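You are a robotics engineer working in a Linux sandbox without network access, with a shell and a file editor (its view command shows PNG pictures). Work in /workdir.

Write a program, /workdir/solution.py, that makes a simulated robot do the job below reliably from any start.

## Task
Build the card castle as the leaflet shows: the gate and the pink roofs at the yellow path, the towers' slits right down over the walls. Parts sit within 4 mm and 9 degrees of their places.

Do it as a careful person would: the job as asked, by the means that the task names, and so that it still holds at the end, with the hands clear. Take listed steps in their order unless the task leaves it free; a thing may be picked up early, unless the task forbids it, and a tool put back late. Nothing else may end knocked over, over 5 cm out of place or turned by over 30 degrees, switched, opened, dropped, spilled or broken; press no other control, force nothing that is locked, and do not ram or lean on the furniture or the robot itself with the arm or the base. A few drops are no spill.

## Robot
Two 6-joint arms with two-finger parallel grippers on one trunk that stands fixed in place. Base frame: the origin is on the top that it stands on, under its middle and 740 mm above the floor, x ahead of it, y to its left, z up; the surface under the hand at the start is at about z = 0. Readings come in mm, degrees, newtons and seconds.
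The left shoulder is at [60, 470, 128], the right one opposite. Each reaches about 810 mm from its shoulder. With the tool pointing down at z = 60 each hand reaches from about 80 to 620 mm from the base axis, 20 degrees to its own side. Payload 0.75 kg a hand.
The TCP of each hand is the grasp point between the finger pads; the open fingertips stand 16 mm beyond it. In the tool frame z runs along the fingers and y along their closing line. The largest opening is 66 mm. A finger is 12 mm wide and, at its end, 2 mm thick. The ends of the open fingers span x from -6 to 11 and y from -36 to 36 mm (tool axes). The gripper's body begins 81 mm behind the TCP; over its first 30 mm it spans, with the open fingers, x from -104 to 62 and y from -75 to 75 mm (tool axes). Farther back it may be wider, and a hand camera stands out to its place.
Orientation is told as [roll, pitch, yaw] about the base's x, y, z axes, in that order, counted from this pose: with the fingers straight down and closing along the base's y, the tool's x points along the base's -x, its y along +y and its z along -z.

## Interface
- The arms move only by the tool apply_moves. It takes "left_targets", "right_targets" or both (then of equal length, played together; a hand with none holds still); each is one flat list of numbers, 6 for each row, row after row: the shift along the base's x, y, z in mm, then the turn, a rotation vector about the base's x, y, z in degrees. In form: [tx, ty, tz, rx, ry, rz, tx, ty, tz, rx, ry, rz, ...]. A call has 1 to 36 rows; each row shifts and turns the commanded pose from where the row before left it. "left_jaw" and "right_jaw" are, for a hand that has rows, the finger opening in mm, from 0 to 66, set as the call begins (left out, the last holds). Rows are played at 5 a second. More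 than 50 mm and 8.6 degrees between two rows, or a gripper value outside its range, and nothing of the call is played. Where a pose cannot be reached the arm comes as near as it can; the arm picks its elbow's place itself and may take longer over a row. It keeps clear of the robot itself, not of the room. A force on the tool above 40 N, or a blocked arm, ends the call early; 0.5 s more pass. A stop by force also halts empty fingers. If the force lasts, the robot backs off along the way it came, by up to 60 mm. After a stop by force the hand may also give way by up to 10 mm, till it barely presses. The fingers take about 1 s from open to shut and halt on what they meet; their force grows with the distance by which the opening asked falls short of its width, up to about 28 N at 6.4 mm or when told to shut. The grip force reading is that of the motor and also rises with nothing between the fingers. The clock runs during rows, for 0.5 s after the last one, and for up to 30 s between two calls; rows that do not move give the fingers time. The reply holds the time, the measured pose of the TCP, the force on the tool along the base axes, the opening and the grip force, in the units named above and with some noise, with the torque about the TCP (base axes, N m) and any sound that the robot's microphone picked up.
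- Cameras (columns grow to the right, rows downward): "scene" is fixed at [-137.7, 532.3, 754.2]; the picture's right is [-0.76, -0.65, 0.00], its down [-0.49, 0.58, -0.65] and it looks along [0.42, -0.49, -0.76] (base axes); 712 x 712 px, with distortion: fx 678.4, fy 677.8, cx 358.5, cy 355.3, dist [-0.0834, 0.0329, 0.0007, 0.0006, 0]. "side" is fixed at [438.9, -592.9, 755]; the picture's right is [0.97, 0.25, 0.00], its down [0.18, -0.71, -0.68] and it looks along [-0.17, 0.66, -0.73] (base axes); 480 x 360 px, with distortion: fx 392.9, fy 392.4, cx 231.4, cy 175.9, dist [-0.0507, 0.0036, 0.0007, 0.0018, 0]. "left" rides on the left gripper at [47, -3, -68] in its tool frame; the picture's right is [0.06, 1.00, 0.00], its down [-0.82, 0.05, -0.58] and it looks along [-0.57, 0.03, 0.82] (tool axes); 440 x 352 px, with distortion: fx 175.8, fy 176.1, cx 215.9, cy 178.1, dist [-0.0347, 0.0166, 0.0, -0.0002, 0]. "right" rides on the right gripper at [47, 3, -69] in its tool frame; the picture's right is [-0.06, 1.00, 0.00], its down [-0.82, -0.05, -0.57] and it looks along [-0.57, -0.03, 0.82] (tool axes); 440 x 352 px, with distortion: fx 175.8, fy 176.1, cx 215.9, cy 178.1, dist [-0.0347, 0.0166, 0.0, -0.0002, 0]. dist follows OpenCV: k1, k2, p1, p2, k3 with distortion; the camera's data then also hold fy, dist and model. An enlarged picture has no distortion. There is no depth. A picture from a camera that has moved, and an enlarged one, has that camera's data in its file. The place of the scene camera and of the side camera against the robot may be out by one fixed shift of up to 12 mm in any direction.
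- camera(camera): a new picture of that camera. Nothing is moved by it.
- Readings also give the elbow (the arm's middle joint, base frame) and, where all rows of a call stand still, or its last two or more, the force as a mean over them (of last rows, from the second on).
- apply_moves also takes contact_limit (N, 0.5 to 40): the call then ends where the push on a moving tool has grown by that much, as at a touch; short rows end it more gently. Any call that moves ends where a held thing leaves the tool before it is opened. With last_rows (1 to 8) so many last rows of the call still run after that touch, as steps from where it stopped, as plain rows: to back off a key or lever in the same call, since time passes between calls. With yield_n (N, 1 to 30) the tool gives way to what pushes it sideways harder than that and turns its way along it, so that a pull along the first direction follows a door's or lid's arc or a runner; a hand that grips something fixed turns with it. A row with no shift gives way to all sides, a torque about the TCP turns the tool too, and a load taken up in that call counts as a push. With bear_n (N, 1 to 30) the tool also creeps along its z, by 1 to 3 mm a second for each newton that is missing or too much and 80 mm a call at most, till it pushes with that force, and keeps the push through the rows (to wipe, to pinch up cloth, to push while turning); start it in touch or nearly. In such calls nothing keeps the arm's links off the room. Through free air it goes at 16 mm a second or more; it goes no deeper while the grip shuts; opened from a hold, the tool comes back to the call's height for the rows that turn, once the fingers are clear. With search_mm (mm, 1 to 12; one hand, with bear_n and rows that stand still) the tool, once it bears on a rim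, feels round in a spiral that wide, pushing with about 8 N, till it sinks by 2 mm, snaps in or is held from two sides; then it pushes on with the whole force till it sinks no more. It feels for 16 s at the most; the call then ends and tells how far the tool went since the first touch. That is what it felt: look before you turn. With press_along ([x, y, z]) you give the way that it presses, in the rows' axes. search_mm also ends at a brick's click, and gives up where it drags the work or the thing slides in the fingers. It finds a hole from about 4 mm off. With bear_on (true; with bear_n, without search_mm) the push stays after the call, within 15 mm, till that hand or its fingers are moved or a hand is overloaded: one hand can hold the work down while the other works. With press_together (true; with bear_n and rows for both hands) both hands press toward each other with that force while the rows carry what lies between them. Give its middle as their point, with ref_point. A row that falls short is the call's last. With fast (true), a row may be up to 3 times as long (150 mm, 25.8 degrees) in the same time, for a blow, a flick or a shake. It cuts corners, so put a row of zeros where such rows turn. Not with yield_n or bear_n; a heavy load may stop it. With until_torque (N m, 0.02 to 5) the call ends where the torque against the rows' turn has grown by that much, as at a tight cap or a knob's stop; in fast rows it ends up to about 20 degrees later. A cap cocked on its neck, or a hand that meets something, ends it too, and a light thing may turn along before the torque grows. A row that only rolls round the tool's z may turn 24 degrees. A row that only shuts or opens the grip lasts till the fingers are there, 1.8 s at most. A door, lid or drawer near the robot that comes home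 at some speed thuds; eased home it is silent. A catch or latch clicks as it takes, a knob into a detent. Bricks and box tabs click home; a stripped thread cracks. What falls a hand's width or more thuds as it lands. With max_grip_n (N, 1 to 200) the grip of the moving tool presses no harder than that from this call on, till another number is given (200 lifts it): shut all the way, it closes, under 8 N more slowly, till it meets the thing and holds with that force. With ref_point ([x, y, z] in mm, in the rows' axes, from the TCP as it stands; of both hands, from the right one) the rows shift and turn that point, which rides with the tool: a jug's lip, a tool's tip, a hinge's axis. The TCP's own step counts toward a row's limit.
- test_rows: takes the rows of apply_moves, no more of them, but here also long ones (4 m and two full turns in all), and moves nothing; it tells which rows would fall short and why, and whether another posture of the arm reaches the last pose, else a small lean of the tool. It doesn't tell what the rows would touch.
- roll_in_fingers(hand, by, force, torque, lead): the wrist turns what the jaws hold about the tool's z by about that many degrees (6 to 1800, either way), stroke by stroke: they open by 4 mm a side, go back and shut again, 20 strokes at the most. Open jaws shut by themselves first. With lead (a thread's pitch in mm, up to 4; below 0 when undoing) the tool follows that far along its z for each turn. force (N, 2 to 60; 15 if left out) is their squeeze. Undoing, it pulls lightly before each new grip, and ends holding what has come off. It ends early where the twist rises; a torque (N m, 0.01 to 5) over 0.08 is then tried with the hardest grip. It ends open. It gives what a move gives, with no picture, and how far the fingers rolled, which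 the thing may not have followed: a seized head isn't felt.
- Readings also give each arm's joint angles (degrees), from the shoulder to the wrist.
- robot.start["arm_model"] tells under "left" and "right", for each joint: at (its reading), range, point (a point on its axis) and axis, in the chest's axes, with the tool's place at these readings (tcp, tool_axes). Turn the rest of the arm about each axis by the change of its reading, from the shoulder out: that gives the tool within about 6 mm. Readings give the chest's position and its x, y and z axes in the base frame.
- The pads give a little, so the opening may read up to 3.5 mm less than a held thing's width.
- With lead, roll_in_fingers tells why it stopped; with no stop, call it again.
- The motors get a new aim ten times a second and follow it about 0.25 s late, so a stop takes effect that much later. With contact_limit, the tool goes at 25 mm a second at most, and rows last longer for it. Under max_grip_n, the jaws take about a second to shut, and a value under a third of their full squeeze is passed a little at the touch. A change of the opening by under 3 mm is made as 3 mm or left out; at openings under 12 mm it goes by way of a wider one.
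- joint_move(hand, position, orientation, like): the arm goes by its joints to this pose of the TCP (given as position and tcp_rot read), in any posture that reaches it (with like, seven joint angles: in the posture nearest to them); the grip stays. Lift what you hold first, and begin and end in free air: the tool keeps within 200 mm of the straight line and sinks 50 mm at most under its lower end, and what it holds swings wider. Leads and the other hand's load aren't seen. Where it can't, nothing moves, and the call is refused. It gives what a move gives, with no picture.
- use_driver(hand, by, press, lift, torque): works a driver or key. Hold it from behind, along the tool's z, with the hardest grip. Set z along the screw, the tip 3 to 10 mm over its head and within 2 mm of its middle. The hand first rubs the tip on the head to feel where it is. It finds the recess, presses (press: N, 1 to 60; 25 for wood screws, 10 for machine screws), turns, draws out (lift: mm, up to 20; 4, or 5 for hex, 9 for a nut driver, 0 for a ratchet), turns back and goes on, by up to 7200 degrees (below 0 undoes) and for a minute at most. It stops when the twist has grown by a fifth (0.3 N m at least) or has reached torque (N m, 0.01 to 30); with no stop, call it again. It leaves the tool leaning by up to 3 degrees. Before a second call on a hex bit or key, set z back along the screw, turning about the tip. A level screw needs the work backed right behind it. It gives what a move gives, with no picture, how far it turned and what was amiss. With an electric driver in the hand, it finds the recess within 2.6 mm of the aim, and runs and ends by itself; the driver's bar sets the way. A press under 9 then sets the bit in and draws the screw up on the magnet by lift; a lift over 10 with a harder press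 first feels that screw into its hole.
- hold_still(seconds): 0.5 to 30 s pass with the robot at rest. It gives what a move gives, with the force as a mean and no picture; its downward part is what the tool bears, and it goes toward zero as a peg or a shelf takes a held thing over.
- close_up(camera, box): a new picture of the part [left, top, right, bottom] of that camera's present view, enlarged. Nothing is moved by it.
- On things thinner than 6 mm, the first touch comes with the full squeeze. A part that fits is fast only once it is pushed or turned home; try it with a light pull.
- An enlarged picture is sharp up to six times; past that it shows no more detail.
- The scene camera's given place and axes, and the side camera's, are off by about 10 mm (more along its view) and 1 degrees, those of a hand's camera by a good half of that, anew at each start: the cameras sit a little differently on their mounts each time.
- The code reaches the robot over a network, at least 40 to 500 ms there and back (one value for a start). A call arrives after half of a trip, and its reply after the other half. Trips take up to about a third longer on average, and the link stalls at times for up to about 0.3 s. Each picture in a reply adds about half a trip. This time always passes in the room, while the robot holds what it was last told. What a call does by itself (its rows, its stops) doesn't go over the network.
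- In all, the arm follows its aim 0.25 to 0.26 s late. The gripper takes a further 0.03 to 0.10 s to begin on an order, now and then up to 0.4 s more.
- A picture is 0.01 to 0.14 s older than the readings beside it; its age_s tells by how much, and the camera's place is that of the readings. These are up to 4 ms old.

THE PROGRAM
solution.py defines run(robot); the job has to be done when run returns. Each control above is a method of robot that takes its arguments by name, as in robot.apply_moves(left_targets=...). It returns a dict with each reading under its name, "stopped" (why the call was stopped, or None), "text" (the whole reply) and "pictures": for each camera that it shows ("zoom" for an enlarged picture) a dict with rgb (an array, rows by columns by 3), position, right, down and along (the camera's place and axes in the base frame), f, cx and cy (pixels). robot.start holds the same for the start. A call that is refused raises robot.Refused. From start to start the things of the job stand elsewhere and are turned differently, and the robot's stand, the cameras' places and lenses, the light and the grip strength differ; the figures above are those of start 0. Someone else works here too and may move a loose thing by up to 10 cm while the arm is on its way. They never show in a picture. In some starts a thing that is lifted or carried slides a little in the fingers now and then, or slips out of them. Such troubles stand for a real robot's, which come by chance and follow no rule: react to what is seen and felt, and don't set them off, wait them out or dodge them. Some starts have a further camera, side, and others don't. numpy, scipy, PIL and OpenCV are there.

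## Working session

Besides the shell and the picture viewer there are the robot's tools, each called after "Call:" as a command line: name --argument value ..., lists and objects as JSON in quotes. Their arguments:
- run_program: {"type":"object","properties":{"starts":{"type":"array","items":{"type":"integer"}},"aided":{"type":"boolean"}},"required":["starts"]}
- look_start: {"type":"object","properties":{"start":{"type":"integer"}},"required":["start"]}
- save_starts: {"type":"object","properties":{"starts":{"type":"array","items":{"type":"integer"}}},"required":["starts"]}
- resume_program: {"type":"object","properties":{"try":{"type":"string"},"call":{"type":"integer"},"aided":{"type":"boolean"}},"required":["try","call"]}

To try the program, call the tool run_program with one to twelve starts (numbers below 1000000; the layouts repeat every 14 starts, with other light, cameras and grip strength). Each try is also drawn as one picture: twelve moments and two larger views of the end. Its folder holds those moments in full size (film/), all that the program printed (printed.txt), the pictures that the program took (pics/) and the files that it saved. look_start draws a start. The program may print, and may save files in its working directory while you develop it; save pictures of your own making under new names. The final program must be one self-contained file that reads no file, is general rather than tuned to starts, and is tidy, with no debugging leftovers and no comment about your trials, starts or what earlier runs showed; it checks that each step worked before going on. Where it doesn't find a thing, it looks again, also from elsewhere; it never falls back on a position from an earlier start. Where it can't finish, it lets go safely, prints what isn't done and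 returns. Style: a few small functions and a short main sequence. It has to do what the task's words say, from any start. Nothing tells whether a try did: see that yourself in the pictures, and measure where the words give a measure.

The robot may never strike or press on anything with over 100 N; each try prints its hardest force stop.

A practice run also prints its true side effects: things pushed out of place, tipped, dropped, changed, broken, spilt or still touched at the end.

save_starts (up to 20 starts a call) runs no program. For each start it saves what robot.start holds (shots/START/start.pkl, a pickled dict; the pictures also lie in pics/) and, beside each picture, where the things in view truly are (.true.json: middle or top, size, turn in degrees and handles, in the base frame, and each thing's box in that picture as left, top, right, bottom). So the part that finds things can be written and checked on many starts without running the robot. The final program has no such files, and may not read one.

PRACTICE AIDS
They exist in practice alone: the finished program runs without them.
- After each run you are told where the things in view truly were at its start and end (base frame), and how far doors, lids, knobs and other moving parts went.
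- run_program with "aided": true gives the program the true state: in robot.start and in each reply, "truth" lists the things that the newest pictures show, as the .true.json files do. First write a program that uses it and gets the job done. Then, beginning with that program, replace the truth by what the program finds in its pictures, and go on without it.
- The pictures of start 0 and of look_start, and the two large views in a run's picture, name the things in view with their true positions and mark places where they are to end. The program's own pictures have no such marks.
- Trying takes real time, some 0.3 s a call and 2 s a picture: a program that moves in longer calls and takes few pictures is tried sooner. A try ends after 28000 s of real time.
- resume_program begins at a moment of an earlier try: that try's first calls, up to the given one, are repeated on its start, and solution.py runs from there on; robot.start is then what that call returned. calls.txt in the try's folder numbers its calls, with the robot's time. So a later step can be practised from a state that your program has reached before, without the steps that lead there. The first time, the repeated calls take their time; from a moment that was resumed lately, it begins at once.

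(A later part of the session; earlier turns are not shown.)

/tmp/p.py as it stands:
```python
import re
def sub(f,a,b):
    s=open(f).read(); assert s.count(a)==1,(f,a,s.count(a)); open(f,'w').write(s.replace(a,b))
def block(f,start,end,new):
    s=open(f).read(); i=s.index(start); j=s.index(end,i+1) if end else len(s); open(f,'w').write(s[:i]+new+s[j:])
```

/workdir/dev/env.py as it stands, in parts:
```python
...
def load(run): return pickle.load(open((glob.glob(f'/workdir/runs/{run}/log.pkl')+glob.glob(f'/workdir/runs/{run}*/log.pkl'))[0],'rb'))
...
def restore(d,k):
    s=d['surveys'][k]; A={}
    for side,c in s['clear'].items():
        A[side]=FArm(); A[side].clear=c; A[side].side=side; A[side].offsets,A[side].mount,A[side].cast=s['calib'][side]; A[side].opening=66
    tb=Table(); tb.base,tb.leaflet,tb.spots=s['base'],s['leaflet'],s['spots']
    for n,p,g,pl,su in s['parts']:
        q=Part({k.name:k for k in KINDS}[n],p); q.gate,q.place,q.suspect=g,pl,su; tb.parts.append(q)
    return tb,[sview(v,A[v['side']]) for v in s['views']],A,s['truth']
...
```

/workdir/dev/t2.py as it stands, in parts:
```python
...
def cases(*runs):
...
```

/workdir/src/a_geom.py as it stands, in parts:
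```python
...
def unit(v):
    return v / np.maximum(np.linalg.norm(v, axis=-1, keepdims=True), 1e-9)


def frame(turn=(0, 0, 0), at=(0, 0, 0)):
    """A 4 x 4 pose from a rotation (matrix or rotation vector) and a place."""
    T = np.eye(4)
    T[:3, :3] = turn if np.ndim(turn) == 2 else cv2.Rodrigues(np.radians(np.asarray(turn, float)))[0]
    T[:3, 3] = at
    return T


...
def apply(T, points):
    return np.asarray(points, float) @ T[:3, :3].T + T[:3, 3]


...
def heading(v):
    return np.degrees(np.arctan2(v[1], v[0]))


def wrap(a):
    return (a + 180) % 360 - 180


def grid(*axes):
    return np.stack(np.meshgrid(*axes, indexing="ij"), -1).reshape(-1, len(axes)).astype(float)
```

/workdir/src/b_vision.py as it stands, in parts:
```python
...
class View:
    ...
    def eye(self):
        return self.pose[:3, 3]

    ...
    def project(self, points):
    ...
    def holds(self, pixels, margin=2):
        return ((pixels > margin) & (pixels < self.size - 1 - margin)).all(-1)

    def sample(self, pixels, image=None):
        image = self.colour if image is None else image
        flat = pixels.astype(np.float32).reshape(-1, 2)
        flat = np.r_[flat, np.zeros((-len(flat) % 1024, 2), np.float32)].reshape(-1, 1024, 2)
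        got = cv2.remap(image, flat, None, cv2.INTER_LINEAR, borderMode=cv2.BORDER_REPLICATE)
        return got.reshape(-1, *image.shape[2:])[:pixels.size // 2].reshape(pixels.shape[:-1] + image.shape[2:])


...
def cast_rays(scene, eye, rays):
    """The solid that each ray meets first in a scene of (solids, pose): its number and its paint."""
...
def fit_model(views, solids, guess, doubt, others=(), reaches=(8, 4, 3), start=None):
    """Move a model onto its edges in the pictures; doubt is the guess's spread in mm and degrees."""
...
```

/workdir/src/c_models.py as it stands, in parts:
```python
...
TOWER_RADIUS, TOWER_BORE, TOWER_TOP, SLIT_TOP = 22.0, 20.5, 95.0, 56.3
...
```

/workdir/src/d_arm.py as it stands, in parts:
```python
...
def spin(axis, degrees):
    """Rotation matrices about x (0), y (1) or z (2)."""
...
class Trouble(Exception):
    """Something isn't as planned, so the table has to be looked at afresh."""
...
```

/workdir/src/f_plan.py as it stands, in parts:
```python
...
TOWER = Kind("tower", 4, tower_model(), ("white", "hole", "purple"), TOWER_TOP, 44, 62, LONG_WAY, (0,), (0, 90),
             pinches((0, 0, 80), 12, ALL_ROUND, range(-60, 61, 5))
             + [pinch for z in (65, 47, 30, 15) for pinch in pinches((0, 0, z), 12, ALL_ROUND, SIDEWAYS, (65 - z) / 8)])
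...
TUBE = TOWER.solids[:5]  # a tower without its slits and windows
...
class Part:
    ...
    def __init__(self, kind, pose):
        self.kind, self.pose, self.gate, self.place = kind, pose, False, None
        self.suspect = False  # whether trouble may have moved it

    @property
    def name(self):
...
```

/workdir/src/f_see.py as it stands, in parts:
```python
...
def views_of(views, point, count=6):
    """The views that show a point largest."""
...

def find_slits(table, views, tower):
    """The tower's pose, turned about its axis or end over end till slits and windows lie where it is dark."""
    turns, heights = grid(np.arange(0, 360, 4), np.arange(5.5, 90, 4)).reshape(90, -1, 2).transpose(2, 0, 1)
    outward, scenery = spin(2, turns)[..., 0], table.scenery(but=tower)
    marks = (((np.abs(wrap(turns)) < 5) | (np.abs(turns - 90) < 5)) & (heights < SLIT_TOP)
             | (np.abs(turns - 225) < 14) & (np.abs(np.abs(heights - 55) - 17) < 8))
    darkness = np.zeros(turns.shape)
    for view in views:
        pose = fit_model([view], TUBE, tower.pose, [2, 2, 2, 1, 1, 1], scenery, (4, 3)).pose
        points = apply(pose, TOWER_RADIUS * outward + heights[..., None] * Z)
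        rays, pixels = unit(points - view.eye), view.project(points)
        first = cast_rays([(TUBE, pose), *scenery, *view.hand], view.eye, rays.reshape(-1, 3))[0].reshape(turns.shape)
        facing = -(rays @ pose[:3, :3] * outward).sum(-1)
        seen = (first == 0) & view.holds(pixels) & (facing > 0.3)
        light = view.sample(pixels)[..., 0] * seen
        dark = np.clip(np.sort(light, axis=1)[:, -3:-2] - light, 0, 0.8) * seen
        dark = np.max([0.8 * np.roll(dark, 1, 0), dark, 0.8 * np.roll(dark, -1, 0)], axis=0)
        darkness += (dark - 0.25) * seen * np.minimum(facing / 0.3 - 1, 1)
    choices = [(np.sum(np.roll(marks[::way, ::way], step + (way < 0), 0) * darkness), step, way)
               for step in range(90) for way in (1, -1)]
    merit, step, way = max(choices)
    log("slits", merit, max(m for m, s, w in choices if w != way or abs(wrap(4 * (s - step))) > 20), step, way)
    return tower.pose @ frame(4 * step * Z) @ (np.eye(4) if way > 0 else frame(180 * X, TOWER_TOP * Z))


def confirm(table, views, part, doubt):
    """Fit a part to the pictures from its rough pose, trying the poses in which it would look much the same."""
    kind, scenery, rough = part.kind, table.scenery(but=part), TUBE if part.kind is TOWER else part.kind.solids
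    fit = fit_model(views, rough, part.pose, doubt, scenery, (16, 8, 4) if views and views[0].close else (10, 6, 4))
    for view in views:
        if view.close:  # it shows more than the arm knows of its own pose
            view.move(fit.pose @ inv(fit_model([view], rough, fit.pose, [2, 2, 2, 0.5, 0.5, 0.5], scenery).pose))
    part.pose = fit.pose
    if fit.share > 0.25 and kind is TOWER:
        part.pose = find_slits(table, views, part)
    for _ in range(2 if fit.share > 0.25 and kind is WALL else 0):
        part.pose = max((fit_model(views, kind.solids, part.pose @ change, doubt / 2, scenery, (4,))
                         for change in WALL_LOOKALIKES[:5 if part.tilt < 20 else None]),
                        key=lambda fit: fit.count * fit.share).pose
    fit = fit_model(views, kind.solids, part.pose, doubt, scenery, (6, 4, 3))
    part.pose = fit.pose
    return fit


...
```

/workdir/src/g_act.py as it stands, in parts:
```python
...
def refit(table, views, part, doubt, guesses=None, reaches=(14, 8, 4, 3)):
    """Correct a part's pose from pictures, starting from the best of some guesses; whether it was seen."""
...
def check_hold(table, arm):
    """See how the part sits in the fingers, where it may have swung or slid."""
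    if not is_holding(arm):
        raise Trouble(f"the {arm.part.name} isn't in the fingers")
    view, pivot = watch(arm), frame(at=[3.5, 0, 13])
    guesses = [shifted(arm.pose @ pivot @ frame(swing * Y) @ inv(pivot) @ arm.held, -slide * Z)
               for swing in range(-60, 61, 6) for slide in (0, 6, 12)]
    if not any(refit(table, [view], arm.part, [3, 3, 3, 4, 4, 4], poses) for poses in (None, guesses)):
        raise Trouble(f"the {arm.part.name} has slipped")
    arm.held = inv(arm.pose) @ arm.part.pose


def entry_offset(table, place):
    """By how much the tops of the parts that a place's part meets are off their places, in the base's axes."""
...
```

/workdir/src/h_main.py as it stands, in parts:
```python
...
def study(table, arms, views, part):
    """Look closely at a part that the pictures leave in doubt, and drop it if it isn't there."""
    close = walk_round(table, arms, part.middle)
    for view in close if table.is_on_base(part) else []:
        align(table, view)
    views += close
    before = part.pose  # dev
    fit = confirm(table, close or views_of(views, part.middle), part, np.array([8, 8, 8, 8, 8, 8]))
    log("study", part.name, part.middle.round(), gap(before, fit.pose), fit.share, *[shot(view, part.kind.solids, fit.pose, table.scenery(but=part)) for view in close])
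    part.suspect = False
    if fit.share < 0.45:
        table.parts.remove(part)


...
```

View /tmp/a.png

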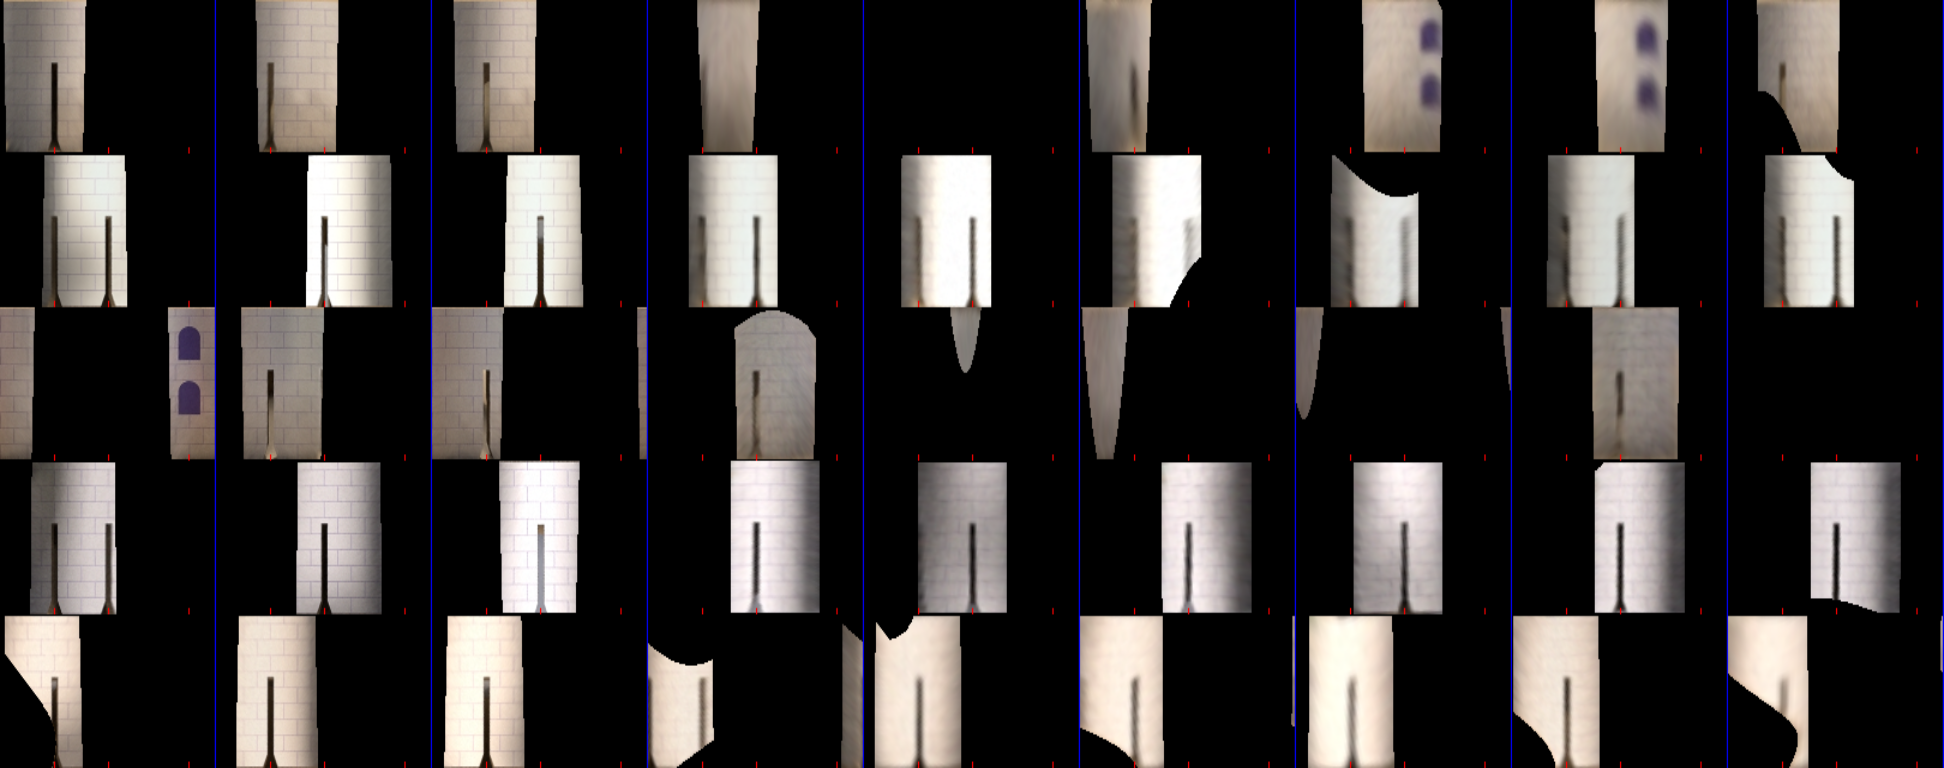

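```bash
cd /workdir; cat > /tmp/e.py <<'E'
exec(open('/tmp/p.py').read())
f='src/f_see.py'
block(f,"def find_slits(","def confirm(",'''def find_slits(table, views, tower):
    """Turn the tower's pose about its axis, or end over end, till slits and windows lie where it has looked dark."""
    turns, heights = np.meshgrid(np.arange(0, 360, 3), np.arange(5.5, 90, 4), indexing="ij")
    outward, scenery = spin(2, turns)[..., 0], table.scenery(but=tower)
    marks = (((np.abs(wrap(turns)) < 4) | (np.abs(turns - 90) < 4)) & (heights < SLIT_TOP)
             | (np.abs(turns - 225) < 13) & (np.abs(np.abs(heights - 55) - 17) < 8))
    darkness = tower.darkness + np.zeros(turns.shape)
    for view in views:
        pose = fit_model([view], TUBE, tower.pose, [2, 2, 2, 1, 1, 1], scenery, (4, 3)).pose
        points = apply(pose, TOWER_RADIUS * outward + heights[..., None] * Z)
        rays, pixels = unit(points - view.eye), view.project(points)
        first = cast_rays([(TUBE, pose), *scenery, *view.hand], view.eye, rays.reshape(-1, 3))[0].reshape(turns.shape)
        facing = -(rays @ pose[:3, :3] * outward).sum(-1)
        seen = (first == 0) & view.holds(pixels) & (facing > 0.3)
        light = view.sample(pixels)[..., 0] * seen
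        dark = np.ma.array(np.sort(light, axis=1)[:, -4:-3] - light, mask=~seen)
        dark = np.clip((dark - np.ma.median(dark, axis=0)).filled(0), 0, 0.6)
        dark = np.max([0.8 * np.roll(dark, 1, 0), dark, 0.8 * np.roll(dark, -1, 0)], axis=0)
        weight = seen * (seen.sum(1, keepdims=True) > 17) * np.minimum(facing / 0.3 - 1, 1)
        darkness += (dark - 0.2) * weight * (1 if view.close else 0.5)
    choices = [(np.roll(darkness, -step - (way < 0), 0)[::way, ::way], step, way)
               for step in range(len(turns)) for way in (1, -1)]
    tower.darkness, step, way = max(choices, key=lambda choice: choice[0][marks].sum())
    log("slits", tower.darkness[marks].sum(), max(m[marks].sum() for m, s, w in choices if w != way or abs(wrap(3 * (s - step))) > 20), step, way)
    tower.pose = tower.pose @ frame(3 * step * Z) @ (np.eye(4) if way > 0 else frame(180 * X, TOWER_TOP * Z))


''')
sub(f,"part.pose = find_slits(table, views, part)","find_slits(table, views, part)")
sub('src/f_plan.py',"        self.suspect = False  # whether trouble may have moved it\n","        self.suspect = False  # whether trouble may have moved it\n        self.darkness = 0.0  # for a tower, where its side has looked dark\n")
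sub('src/h_main.py',"    views += close\n","    views += close\n    part.darkness = part.darkness * (not part.suspect)\n")
sub('src/g_act.py',"""        raise Trouble(f"the {arm.part.name} has slipped")
""","""        raise Trouble(f"the {arm.part.name} has slipped")
    if arm.part.kind is TOWER:
        find_slits(table, [view], arm.part)
        refit(table, [view], arm.part, [3, 3, 3, 4, 4, 4])
""")
E
python3 /tmp/e.py; cat > dev/t1.py <<'E'
exec(open('/workdir/dev/t2.py').read().split("if __name__")[0])
L=[]
def log(*a): L.append(a)
for n,tb,p,C,far,t in cases(*sys.argv[1:]):
    out=[]; P=p.pose
    for W in (C,far,far+C):
        p.darkness,p.pose=0,P; find_slits(tb,W,p); out.append('%3.0f/%3.0f %4.0f%s'%(L[-1][1],L[-1][2],wrap(heading(p.pose[:3,0])-t['yaw']) if p.tilt<20 else wrap(3*L[-1][3]),'+-'[L[-1][4]<0]))
    print(n,'%3.0f'%p.tilt,' | '.join(out))
E
python3 dev/t1.py 021
```

```text
/021_start0   0  46/ 11   -4+ |   0/  0   -4+ |  46/ 11   -4+
/021_start0   0  61/ 21    3+ |   8/  2   -3+ |  67/ 24    3+
/021_start0   0  30/ 27   -0+ |   6/  1   -6+ |  35/ 23   -0+
/021_start0  90  52/ 40    0+ |  52/ 27    0+ | 105/ 67    0+
/021_start0   0  47/  9   -4+ |  17/  1   -4+ |  64/ 10   -4+
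/021_start0   0  54/  3   -0+ |   9/  6   -0+ |  63/  6   -0+
021_start13   0  36/  5   -1+ |   5/  5   -1+ |  41/ -4   -1+
021_start13   0  25/ -0   -1+ |   5/  1   -1+ |  30/  0   -1+
021_start13   0  25/ 11   -5+ |   1/  0    1+ |  26/ 11   -2+
021_start13  89  46/ 31    0+ |  46/ 38    0+ |  91/ 69    0+
/021_start2   1  53/ 13    1+ |   0/  0   -2+ |  53/ 11    1+
/021_start2   1  34/ -3    0+ |  27/  5    0+ |  61/  0    0+
/021_start2  76  35/ 15    0+ |  48/ 29    0+ |  82/ 44    0+
/021_start2  89  71/ 18    0+ |  81/ 14    0+ | 153/ 30    0+
/021_start7   1  30/  1   -3+ |  37/  3   -0+ |  67/  7   -3+
/021_start7   0  56/ 12   -3+ |  16/  3    0+ |  71/ 12   -3+
/021_start7   1  73/ 17    0+ |  17/  2    0+ |  89/ 17    0+
/021_start7  89  40/ 40    3+ |  32/ 25  -90+ |  72/ 65  -87+
```

```bash
cd /workdir; awk '/456 == move/,/535 base ag/' runs/021_start0/log.txt | grep -v " base \[" | cut -c1-140 | head -44; echo; awk '/164 == move/,/168 !!/' runs/021_start13/log.txt | cut -c1-140; echo;  awk '/212 == move/,/229 !!/' runs/021_start2/log.txt | cut -c1-140 | tail -22
```

```text
  456 == move tower [ 14. 195.  22.] None [246. 310.  22.] left 19.09 -135.0 642
  458 refit tower [-0.12  0.09 -0.67  0.08  0.22  0.32] 0.72 [124, 124, 3] #380
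  459 refit tower [-0.1   0.01 -0.17 -0.12  0.31 -0.  ] 0.65 [146] #381
  462 gripped 42.9 6.7 [-1.68  2.26  0.81  0.28  0.11 -0.18]
  463 refit tower [-1.29 -2.66  1.29  0.55 -1.7   0.56] 0.86 [88] #382
  469 refit tower [-0.2   0.36 -1.09  0.78 -0.14 -0.31] 0.83 [83] #383
  473 costs [(([264., 354.]), [(2.6)])]
  473 == move tower [264. 354.  22.] 4 [155.  15.  13.] left 2.61 -40.0 669
  475 refit tower [-0.71 -2.62  0.4  -0.02  0.03 -0.14] 0.72 [167, 170, 96] #384
  476 refit tower [ 0.14 -0.35  0.91  0.08 -0.03 -0.01] 0.68 [182] #385
  478 gripped 42.5 4.2 [ 0.33  0.21  2.15 -0.27 -0.42 -0.02]
  480 refit tower [-0.95  0.45 -1.14 -0.28 -0.99 -0.35] 0.58 [146] #386
  484 refit tower [ 0.36 -0.01  0.4  -0.06 -0.    0.26] 0.67 [167] #387
  484 refit gate [ 0.27  0.22 -0.35 -0.23  0.22  0.27] 0.85 [68] #389
  484 refit wall [-0.    0.14 -0.01 -0.12 -0.01 -0.12] 0.86 [6] #390
  484 offset [-0.18  0.46  0.  ]
  486 refit tower [-0.06 -0.01 -0.07  0.03 -0.06  0.08] 0.67 [166] #392
  486   insert 68 [-1.33 -0.86  1.83 -0.17  0.01  0.05] 42.5
  487 refit tower [-0.06 -0.01 -0.11  0.02 -0.12 -0.65] 0.68 [168] #394
  487   insert 62 [-1.97  0.76 -1.73  0.23  0.43  0.79] 42.5
  488 refit tower [-0.05  0.02 -0.05  0.05 -0.04  0.43] 0.66 [166] #396
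  488   insert 57 [ 0.44 -1.02  1.67  0.06 -0.09 -0.41] 42.5
  489 refit tower [ 0.63 -1.04  0.4  -0.06 -3.39 -0.02] 0.35 [72] #398
  489   insert 53 [-0.3  -0.37 -0.16  0.13 -0.03  0.09] 42.5
  491 refit tower [ 5.52  0.14  1.02  0.12 -3.98  0.5 ] 0.63 [135] #399
  491 !! TROUBLE the tower sits badly in the fingers 699
  503 refit tower [-0.04  0.02 -0.02 -0.01 -0.26  0.37] 0.66 [138] #400
  510 refit tower [-0.11  0.01  0.12 -0.08  0.08  0.04] 0.77 [232] #404 #405
  510    built tower 7 [ 0.23 -0.5  -0.39 -0.04 -0.1   0.48] ([282.0, 15.0, 60.0], 180.0, 0)
  510 refit tower [-0.02 -0.03  0.02 -0.08 -0.03  0.1 ] 0.72 [198] #406 #407
  510    built tower 6 [-0.34 -0.38  0.04  0.07 -0.67 -0.73] ([280.0, -115.0, 60.0], 88.0, 0)
  510 refit tower [-0.16  0.05  0.13  0.03 -0.43  0.  ] 0.84 [149] #408 #409
  510    built tower 5 [-0.38  0.07 -0.19  0.16 -0.52 -0.04] ([150.0, -113.0, 60.0], -2.0, 0)
  510 refit wall [ 0.04 -0.04  0.    0.2   0.01  0.14] 0.75 [197, 98, 88] #410 #411
  510    built wall 3 [ 0.03  0.62 -0.02 -0.15  0.17  0.02] ([218.0, 16.0, 44.0], 0.0, 0)
  511 refit wall [-0.04  0.    0.01  0.01  0.02  0.02] 0.74 [29, 6, 6] #412 #413
  511    built wall 2 [-0.02 -0.08  0.01 -0.13 -0.05  0.14] ([281.0, -50.0, 44.0], 89.0, 0)
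  511 refit wall [0.41 0.07 0.03 0.03 0.29 0.05] 0.74 [159, 67, 54] #414 #415
  511    built wall 1 [-0.27  0.39  0.42 -0.44 -0.54  0.56] ([216.0, -114.0, 44.0], 180.0, 0)
  511 refit gate [-0.42 -0.26  0.35  0.13 -0.42 -0.04] 0.71 [127, 44, 34] #416 #417
  511    built gate 0 [-0.36  0.01 -0.03  0.11 -0.48  0.19] ([151.0, -47.0, 44.0], -91.0, 0)
  535 base again [ 0.46  1.5  -1.23  0.05  0.03 -0.3 ] 0.89

  164 == move wall [152. 200.  42.] 3 [188.  26.  14.] left 0.01 -20.0 152
  166 refit wall [-2.34  0.32 -0.83  0.04  3.33  0.43] 0.51 [136, 43, 48] #32
  168 refit wall [-2.03  0.03 -0.22 -0.13  3.45 -0.  ] 0.49 [121] #33
  168 !! TROUBLE a wall isn't where it was 156

  223 base [-0.04  0.11 -0.03  0.01  0.06 -0.02] 0.92 265 #88
  223 refit wall [-0.2   0.04  0.02  0.02  0.2   0.  ] 0.87 [144] #89
  223   insert 8 [-0.63 -0.37 -1.14  0.15 -0.15  0.2 ] 32.4
  224 base [ 0.2  -0.11 -0.4   0.02  0.09  0.01] 0.91 257 #90
  224 refit wall [-0.36  0.07 -0.02  0.02  0.29  0.07] 0.95 [156] #91
  224   insert 5 [-0.67  0.92 -1.28  0.44 -0.02 -0.17] 32.4
  225 base [-0.17  0.22  0.27  0.04  0.01 -0.  ] 0.88 246 #92
  225 refit wall [-0.45  0.08  0.06  0.04  0.47  0.  ] 0.93 [124] #93
  225   insert 2 [-0.1   0.68 -0.49  0.3  -0.41  0.34] 32.4
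  226 base [ 0.12 -0.11  0.12 -0.    0.02  0.01] 0.88 244 #94
  226 refit wall [ 0.11  0.05 -0.39  0.02 -0.54  0.09] 0.86 [147] #95
  226   insert 0 [-0.61  0.56 -0.01  0.12  0.54  0.01] 32.4
  229 base [ 2.34 -1.4   2.35 -0.1  -0.31  0.14] 0.84 378 #96
  229 base [ 0.04  0.09  0.08  0.01 -0.02  0.01] 0.85 387 #97
  229 base [-3.18  0.06 -0.78  0.64 -0.83 -0.14] 0.83 331 #98
  229 refit wall [ 0.03 -0.06  0.03 -0.    0.02 -0.11] 0.83 [241, 113, 96] #99 #100
  229    built wall 3 [-0.05  0.48  0.27 -0.12  0.22 -0.06] ([161.0, 35.0, 44.0], 0.0, 0)
  229 refit wall [   0.19    0.66   -0.44    1.74   -2.58 -179.88] 0.41 [118, 88, 94] #101 #102
  229    built wall 2 [  0.56   0.6    0.01  -0.19  -0.85 179.98] ([223.0, -30.0, 44.0], -90.0, 3)
  229 refit gate [ 0.06  0.04 -0.02  0.04 -0.01  0.03] 0.8 [193, 68, 88] #103 #104
  229    built gate 0 [-0.13  0.13  0.13  0.1  -0.06 -0.07] ([95.0, -30.0, 44.0], -90.0, 0)
  229 !! TROUBLE not all that is built sits in its place 277
```

```bash
cd /workdir; python3 dev/shots.py 021_start0 "[394,396,398,399]" 1; cp /tmp/a.png /tmp/a1.png; python3 dev/shots.py 021_start13 "[32,33]" 1; cp /tmp/a.png /tmp/a2.png;  python3 dev/shots.py 021_start2 "[101,102]" 1; cp /tmp/a.png /tmp/a3.png; cat > dev/cat.py <<'E'
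import sys
from PIL import Image
I=[Image.open(f) for f in sys.argv[1:]]; m=Image.new('RGB',(max(i.width for i in I),sum(i.height for i in I))); y=0
for i in I: m.paste(i,(0,y)); y+=i.height
m.save('/tmp/a.png')
E
python3 dev/cat.py /tmp/a1.png /tmp/a2.png /tmp/a3.png; cat dev/shots.py
```

```text
exec(open('/workdir/dev/env.py').read())
def sol(n): return BASE if n=='BASE' else globals()[n].solids
def shot_view(s):
    v=View(s['pic'],s['pose'],s['cast']); v.hand=[(finger_model(s['opening'],.8),s['hand'])]; return v
if __name__=='__main__' and sys.argv[0].endswith('shots.py'):
    d=load(sys.argv[1]); S=d['shots']
    sel=range(len(S)) if len(sys.argv)<3 else eval(sys.argv[2])
    sc=float(sys.argv[3]) if len(sys.argv)>3 else 1.2
    ims=[]
    for k in sel:
        s=S[k]; v=shot_view(s)
        im=draw(v,s['pic']['rgb'],[(sol(n),T) for n,T in s['items']],sc,[(sol(n),T) for n,T in s['others']]); cv2.putText(im,f"{k}",(5,15),0,.5,(255,255,0),1); ims.append(im)
    PL.grid(ims,int(sys.argv[4]) if len(sys.argv)>4 else 3,'/tmp/a.png')
```

View /tmp/a.png

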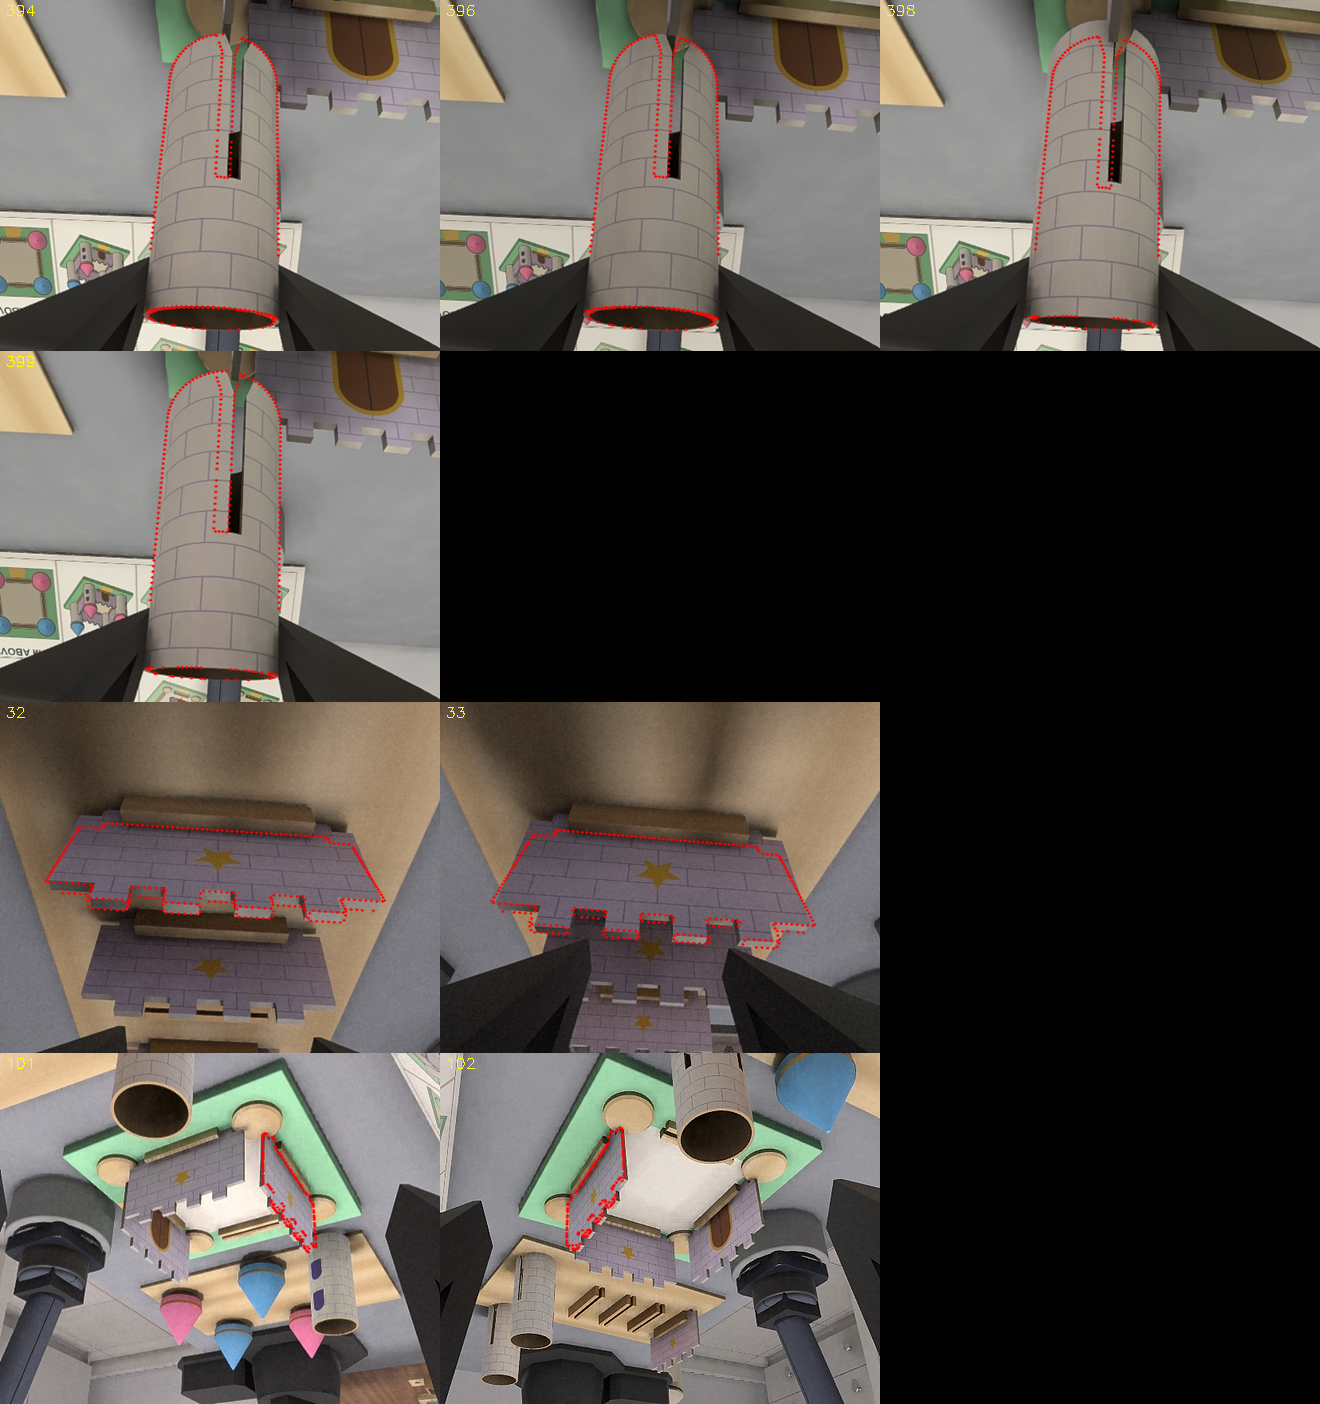

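```bash
cd /workdir; awk '/172 !!/,/223 !!/' runs/021_start7/log.txt | grep -E "wall|gate" | cut -c1-110 | head -50; cat > /tmp/v.py <<'E'
exec(open('/workdir/dev/env.py').read())
d=load('021_start7'); tb,V,A,T=restore(d,1)
print({(t['name'],tuple(t['centre']),t['yaw'],t['tilt']) for t in T if 'wall' in t['name']})
W=views_of(V,np.array([140,40,20.]),6); ims=[]
for v in W:
    u=v.project(np.array([170,30,20.])); M=np.array([[2.6,0,220-2.6*u[0]],[0,2.6,176-2.6*u[1]]]); ims.append(cv2.warpAffine(v.picture['rgb'],M,(440,352),flags=cv2.INTER_CUBIC))
PL.grid(ims,3,'/tmp/a.png')
E
python3 /tmp/v.py
```

```text
  175 refit gate [ 0.01  0.07  0.03  0.03  0.05 -0.02] 0.56 [150, 47, 54] #43 #44
  175    built gate 0 [ 0.13 -0.03 -0.02 -0.02  0.11  0.07] ([256.0, 16.0, 44.0], 79.0, 0)
  198 known wall [ 284. -202.   43.] [-0.09  0.34  1.55  0.53  0.88 -0.06] 0.62
  198 known wall [ 193. -202.   85.] [-1.09 -0.1  -0.31  0.1  -0.66  0.16] 0.03
  198 known wall [ 149. -202.   38.] [ 0.22  0.43  1.    0.66 -0.39  0.17] 0.77
  203   not wall [199.  92.  44.] 0 0 0.08 30
  203   not wall [197.  95.  44.] 9 0 0.1 29
  204   not wall [194.  79.  43.] 9 0 0.11 42
  204   not wall [120.  40.  44.] 0 0 0.03 11
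  204   not wall [118.  39.  44.] 9 0 0.04 17
  204   not wall [122.  39.  44.] 9 0 0.05 19
  204   not wall [179. -31.  43.] 0 0 0.06 23
  205   not wall [171. -45.  45.] 9 0 0.09 30
  205   not wall [174. -29.  44.] 9 0 0.05 15
  205   not wall [ 323. -203.   43.] 0 0 0.06 23
  205   not wall [ 236. -203.   43.] 0 0 0.01 4
  205   not wall [ 189. -202.   38.] 1 0 0.02 4
  206   not wall [ 102. -201.   38.] 1 0 0.01 2
  206   not wall [  99. -396.   42.] 0 0 0.62 8
  207   not wall [ 111. -370.   36.] 0 0 0.17 18
  207   not wall [111. 482.  42.] 0 0 0.1 11
  208   not wall [319. 252.  36.] 0 0 0.08 22
  209   not wall [104. 514.  42.] 0 0 0.09 15
  209   not wall [315. 236.  36.] 0 0 0.12 38
  210   not wall [116. 507.  36.] 0 0 0.13 22
  211   not wall [-13. 471.  80.] 114 0 0.33 14
  212   not wall [ -79. -449.   84.] 92 0 0.37 17
  212   not wall [306. 202.  49.] 25 0 0.07 27
  213   not wall [124. 474.  22.] 38 0 0.2 14
  213   not wall [  96. -418.   39.] 11 0 0.27 3
  215   not wall [-127.  129.   82.] 108 0 0.41 57
  215   not wall [-86.  -3.  99.] 78 0 0.17 40
  216   not wall [-84.  68. 103.] 88 0 0.28 39
  216   not wall [-110.   16.   91.] 60 0 0.14 24
  217   not wall [ -64. -516.   65.] 92 0 0.38 24
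  217   not wall [186. 335.  51.] 74 0 0.23 58
  218   not wall [-69.  61. 114.] 89 0 0.21 35
  218   not wall [ 283. -200.   39.] 1 0 0.71 169
  219   not wall [ 296. -203.   40.] 23 0 0.22 66
  219   not wall [ 296. -202.   27.] 47 0 0.08 25
  219   not wall [ 305. -203.   24.] 62 0 0.07 22
  219   not wall [ 283. -201.   39.] 1 0 0.72 206
  219   not wall [ 279. -201.   34.] 23 0 0.11 16
  220   not wall [ 276. -200.   27.] 39 0 0.19 45
  220   not wall [ 259. -196.   29.] 56 0 0.05 15
  220   not wall [255.  11.  43.] 16 0 0.14 28
  220   not wall [261.  11.  38.] 30 0 0.07 18
  220   not wall [269.   8.  35.] 43 0 0.06 19
  220   not wall [269.  10.  27.] 61 0 0.08 25
  221   not wall [243.  22.  42.] 12 0 0.12 22
{('gate wall', (256.0, 16.0, 44.0), 79.0, 0), ('castle wall', (155.0, -200.0, 38.0), 90.0, 0), ('castle wall', (290.0, -200.0, 38.0), 90.0, 0), ('castle wall', (159.0, 31.0, 18.0), 80.0, 98), ('wall board', (175.0, -200.0, 10.0), 90.0, 0)}
```

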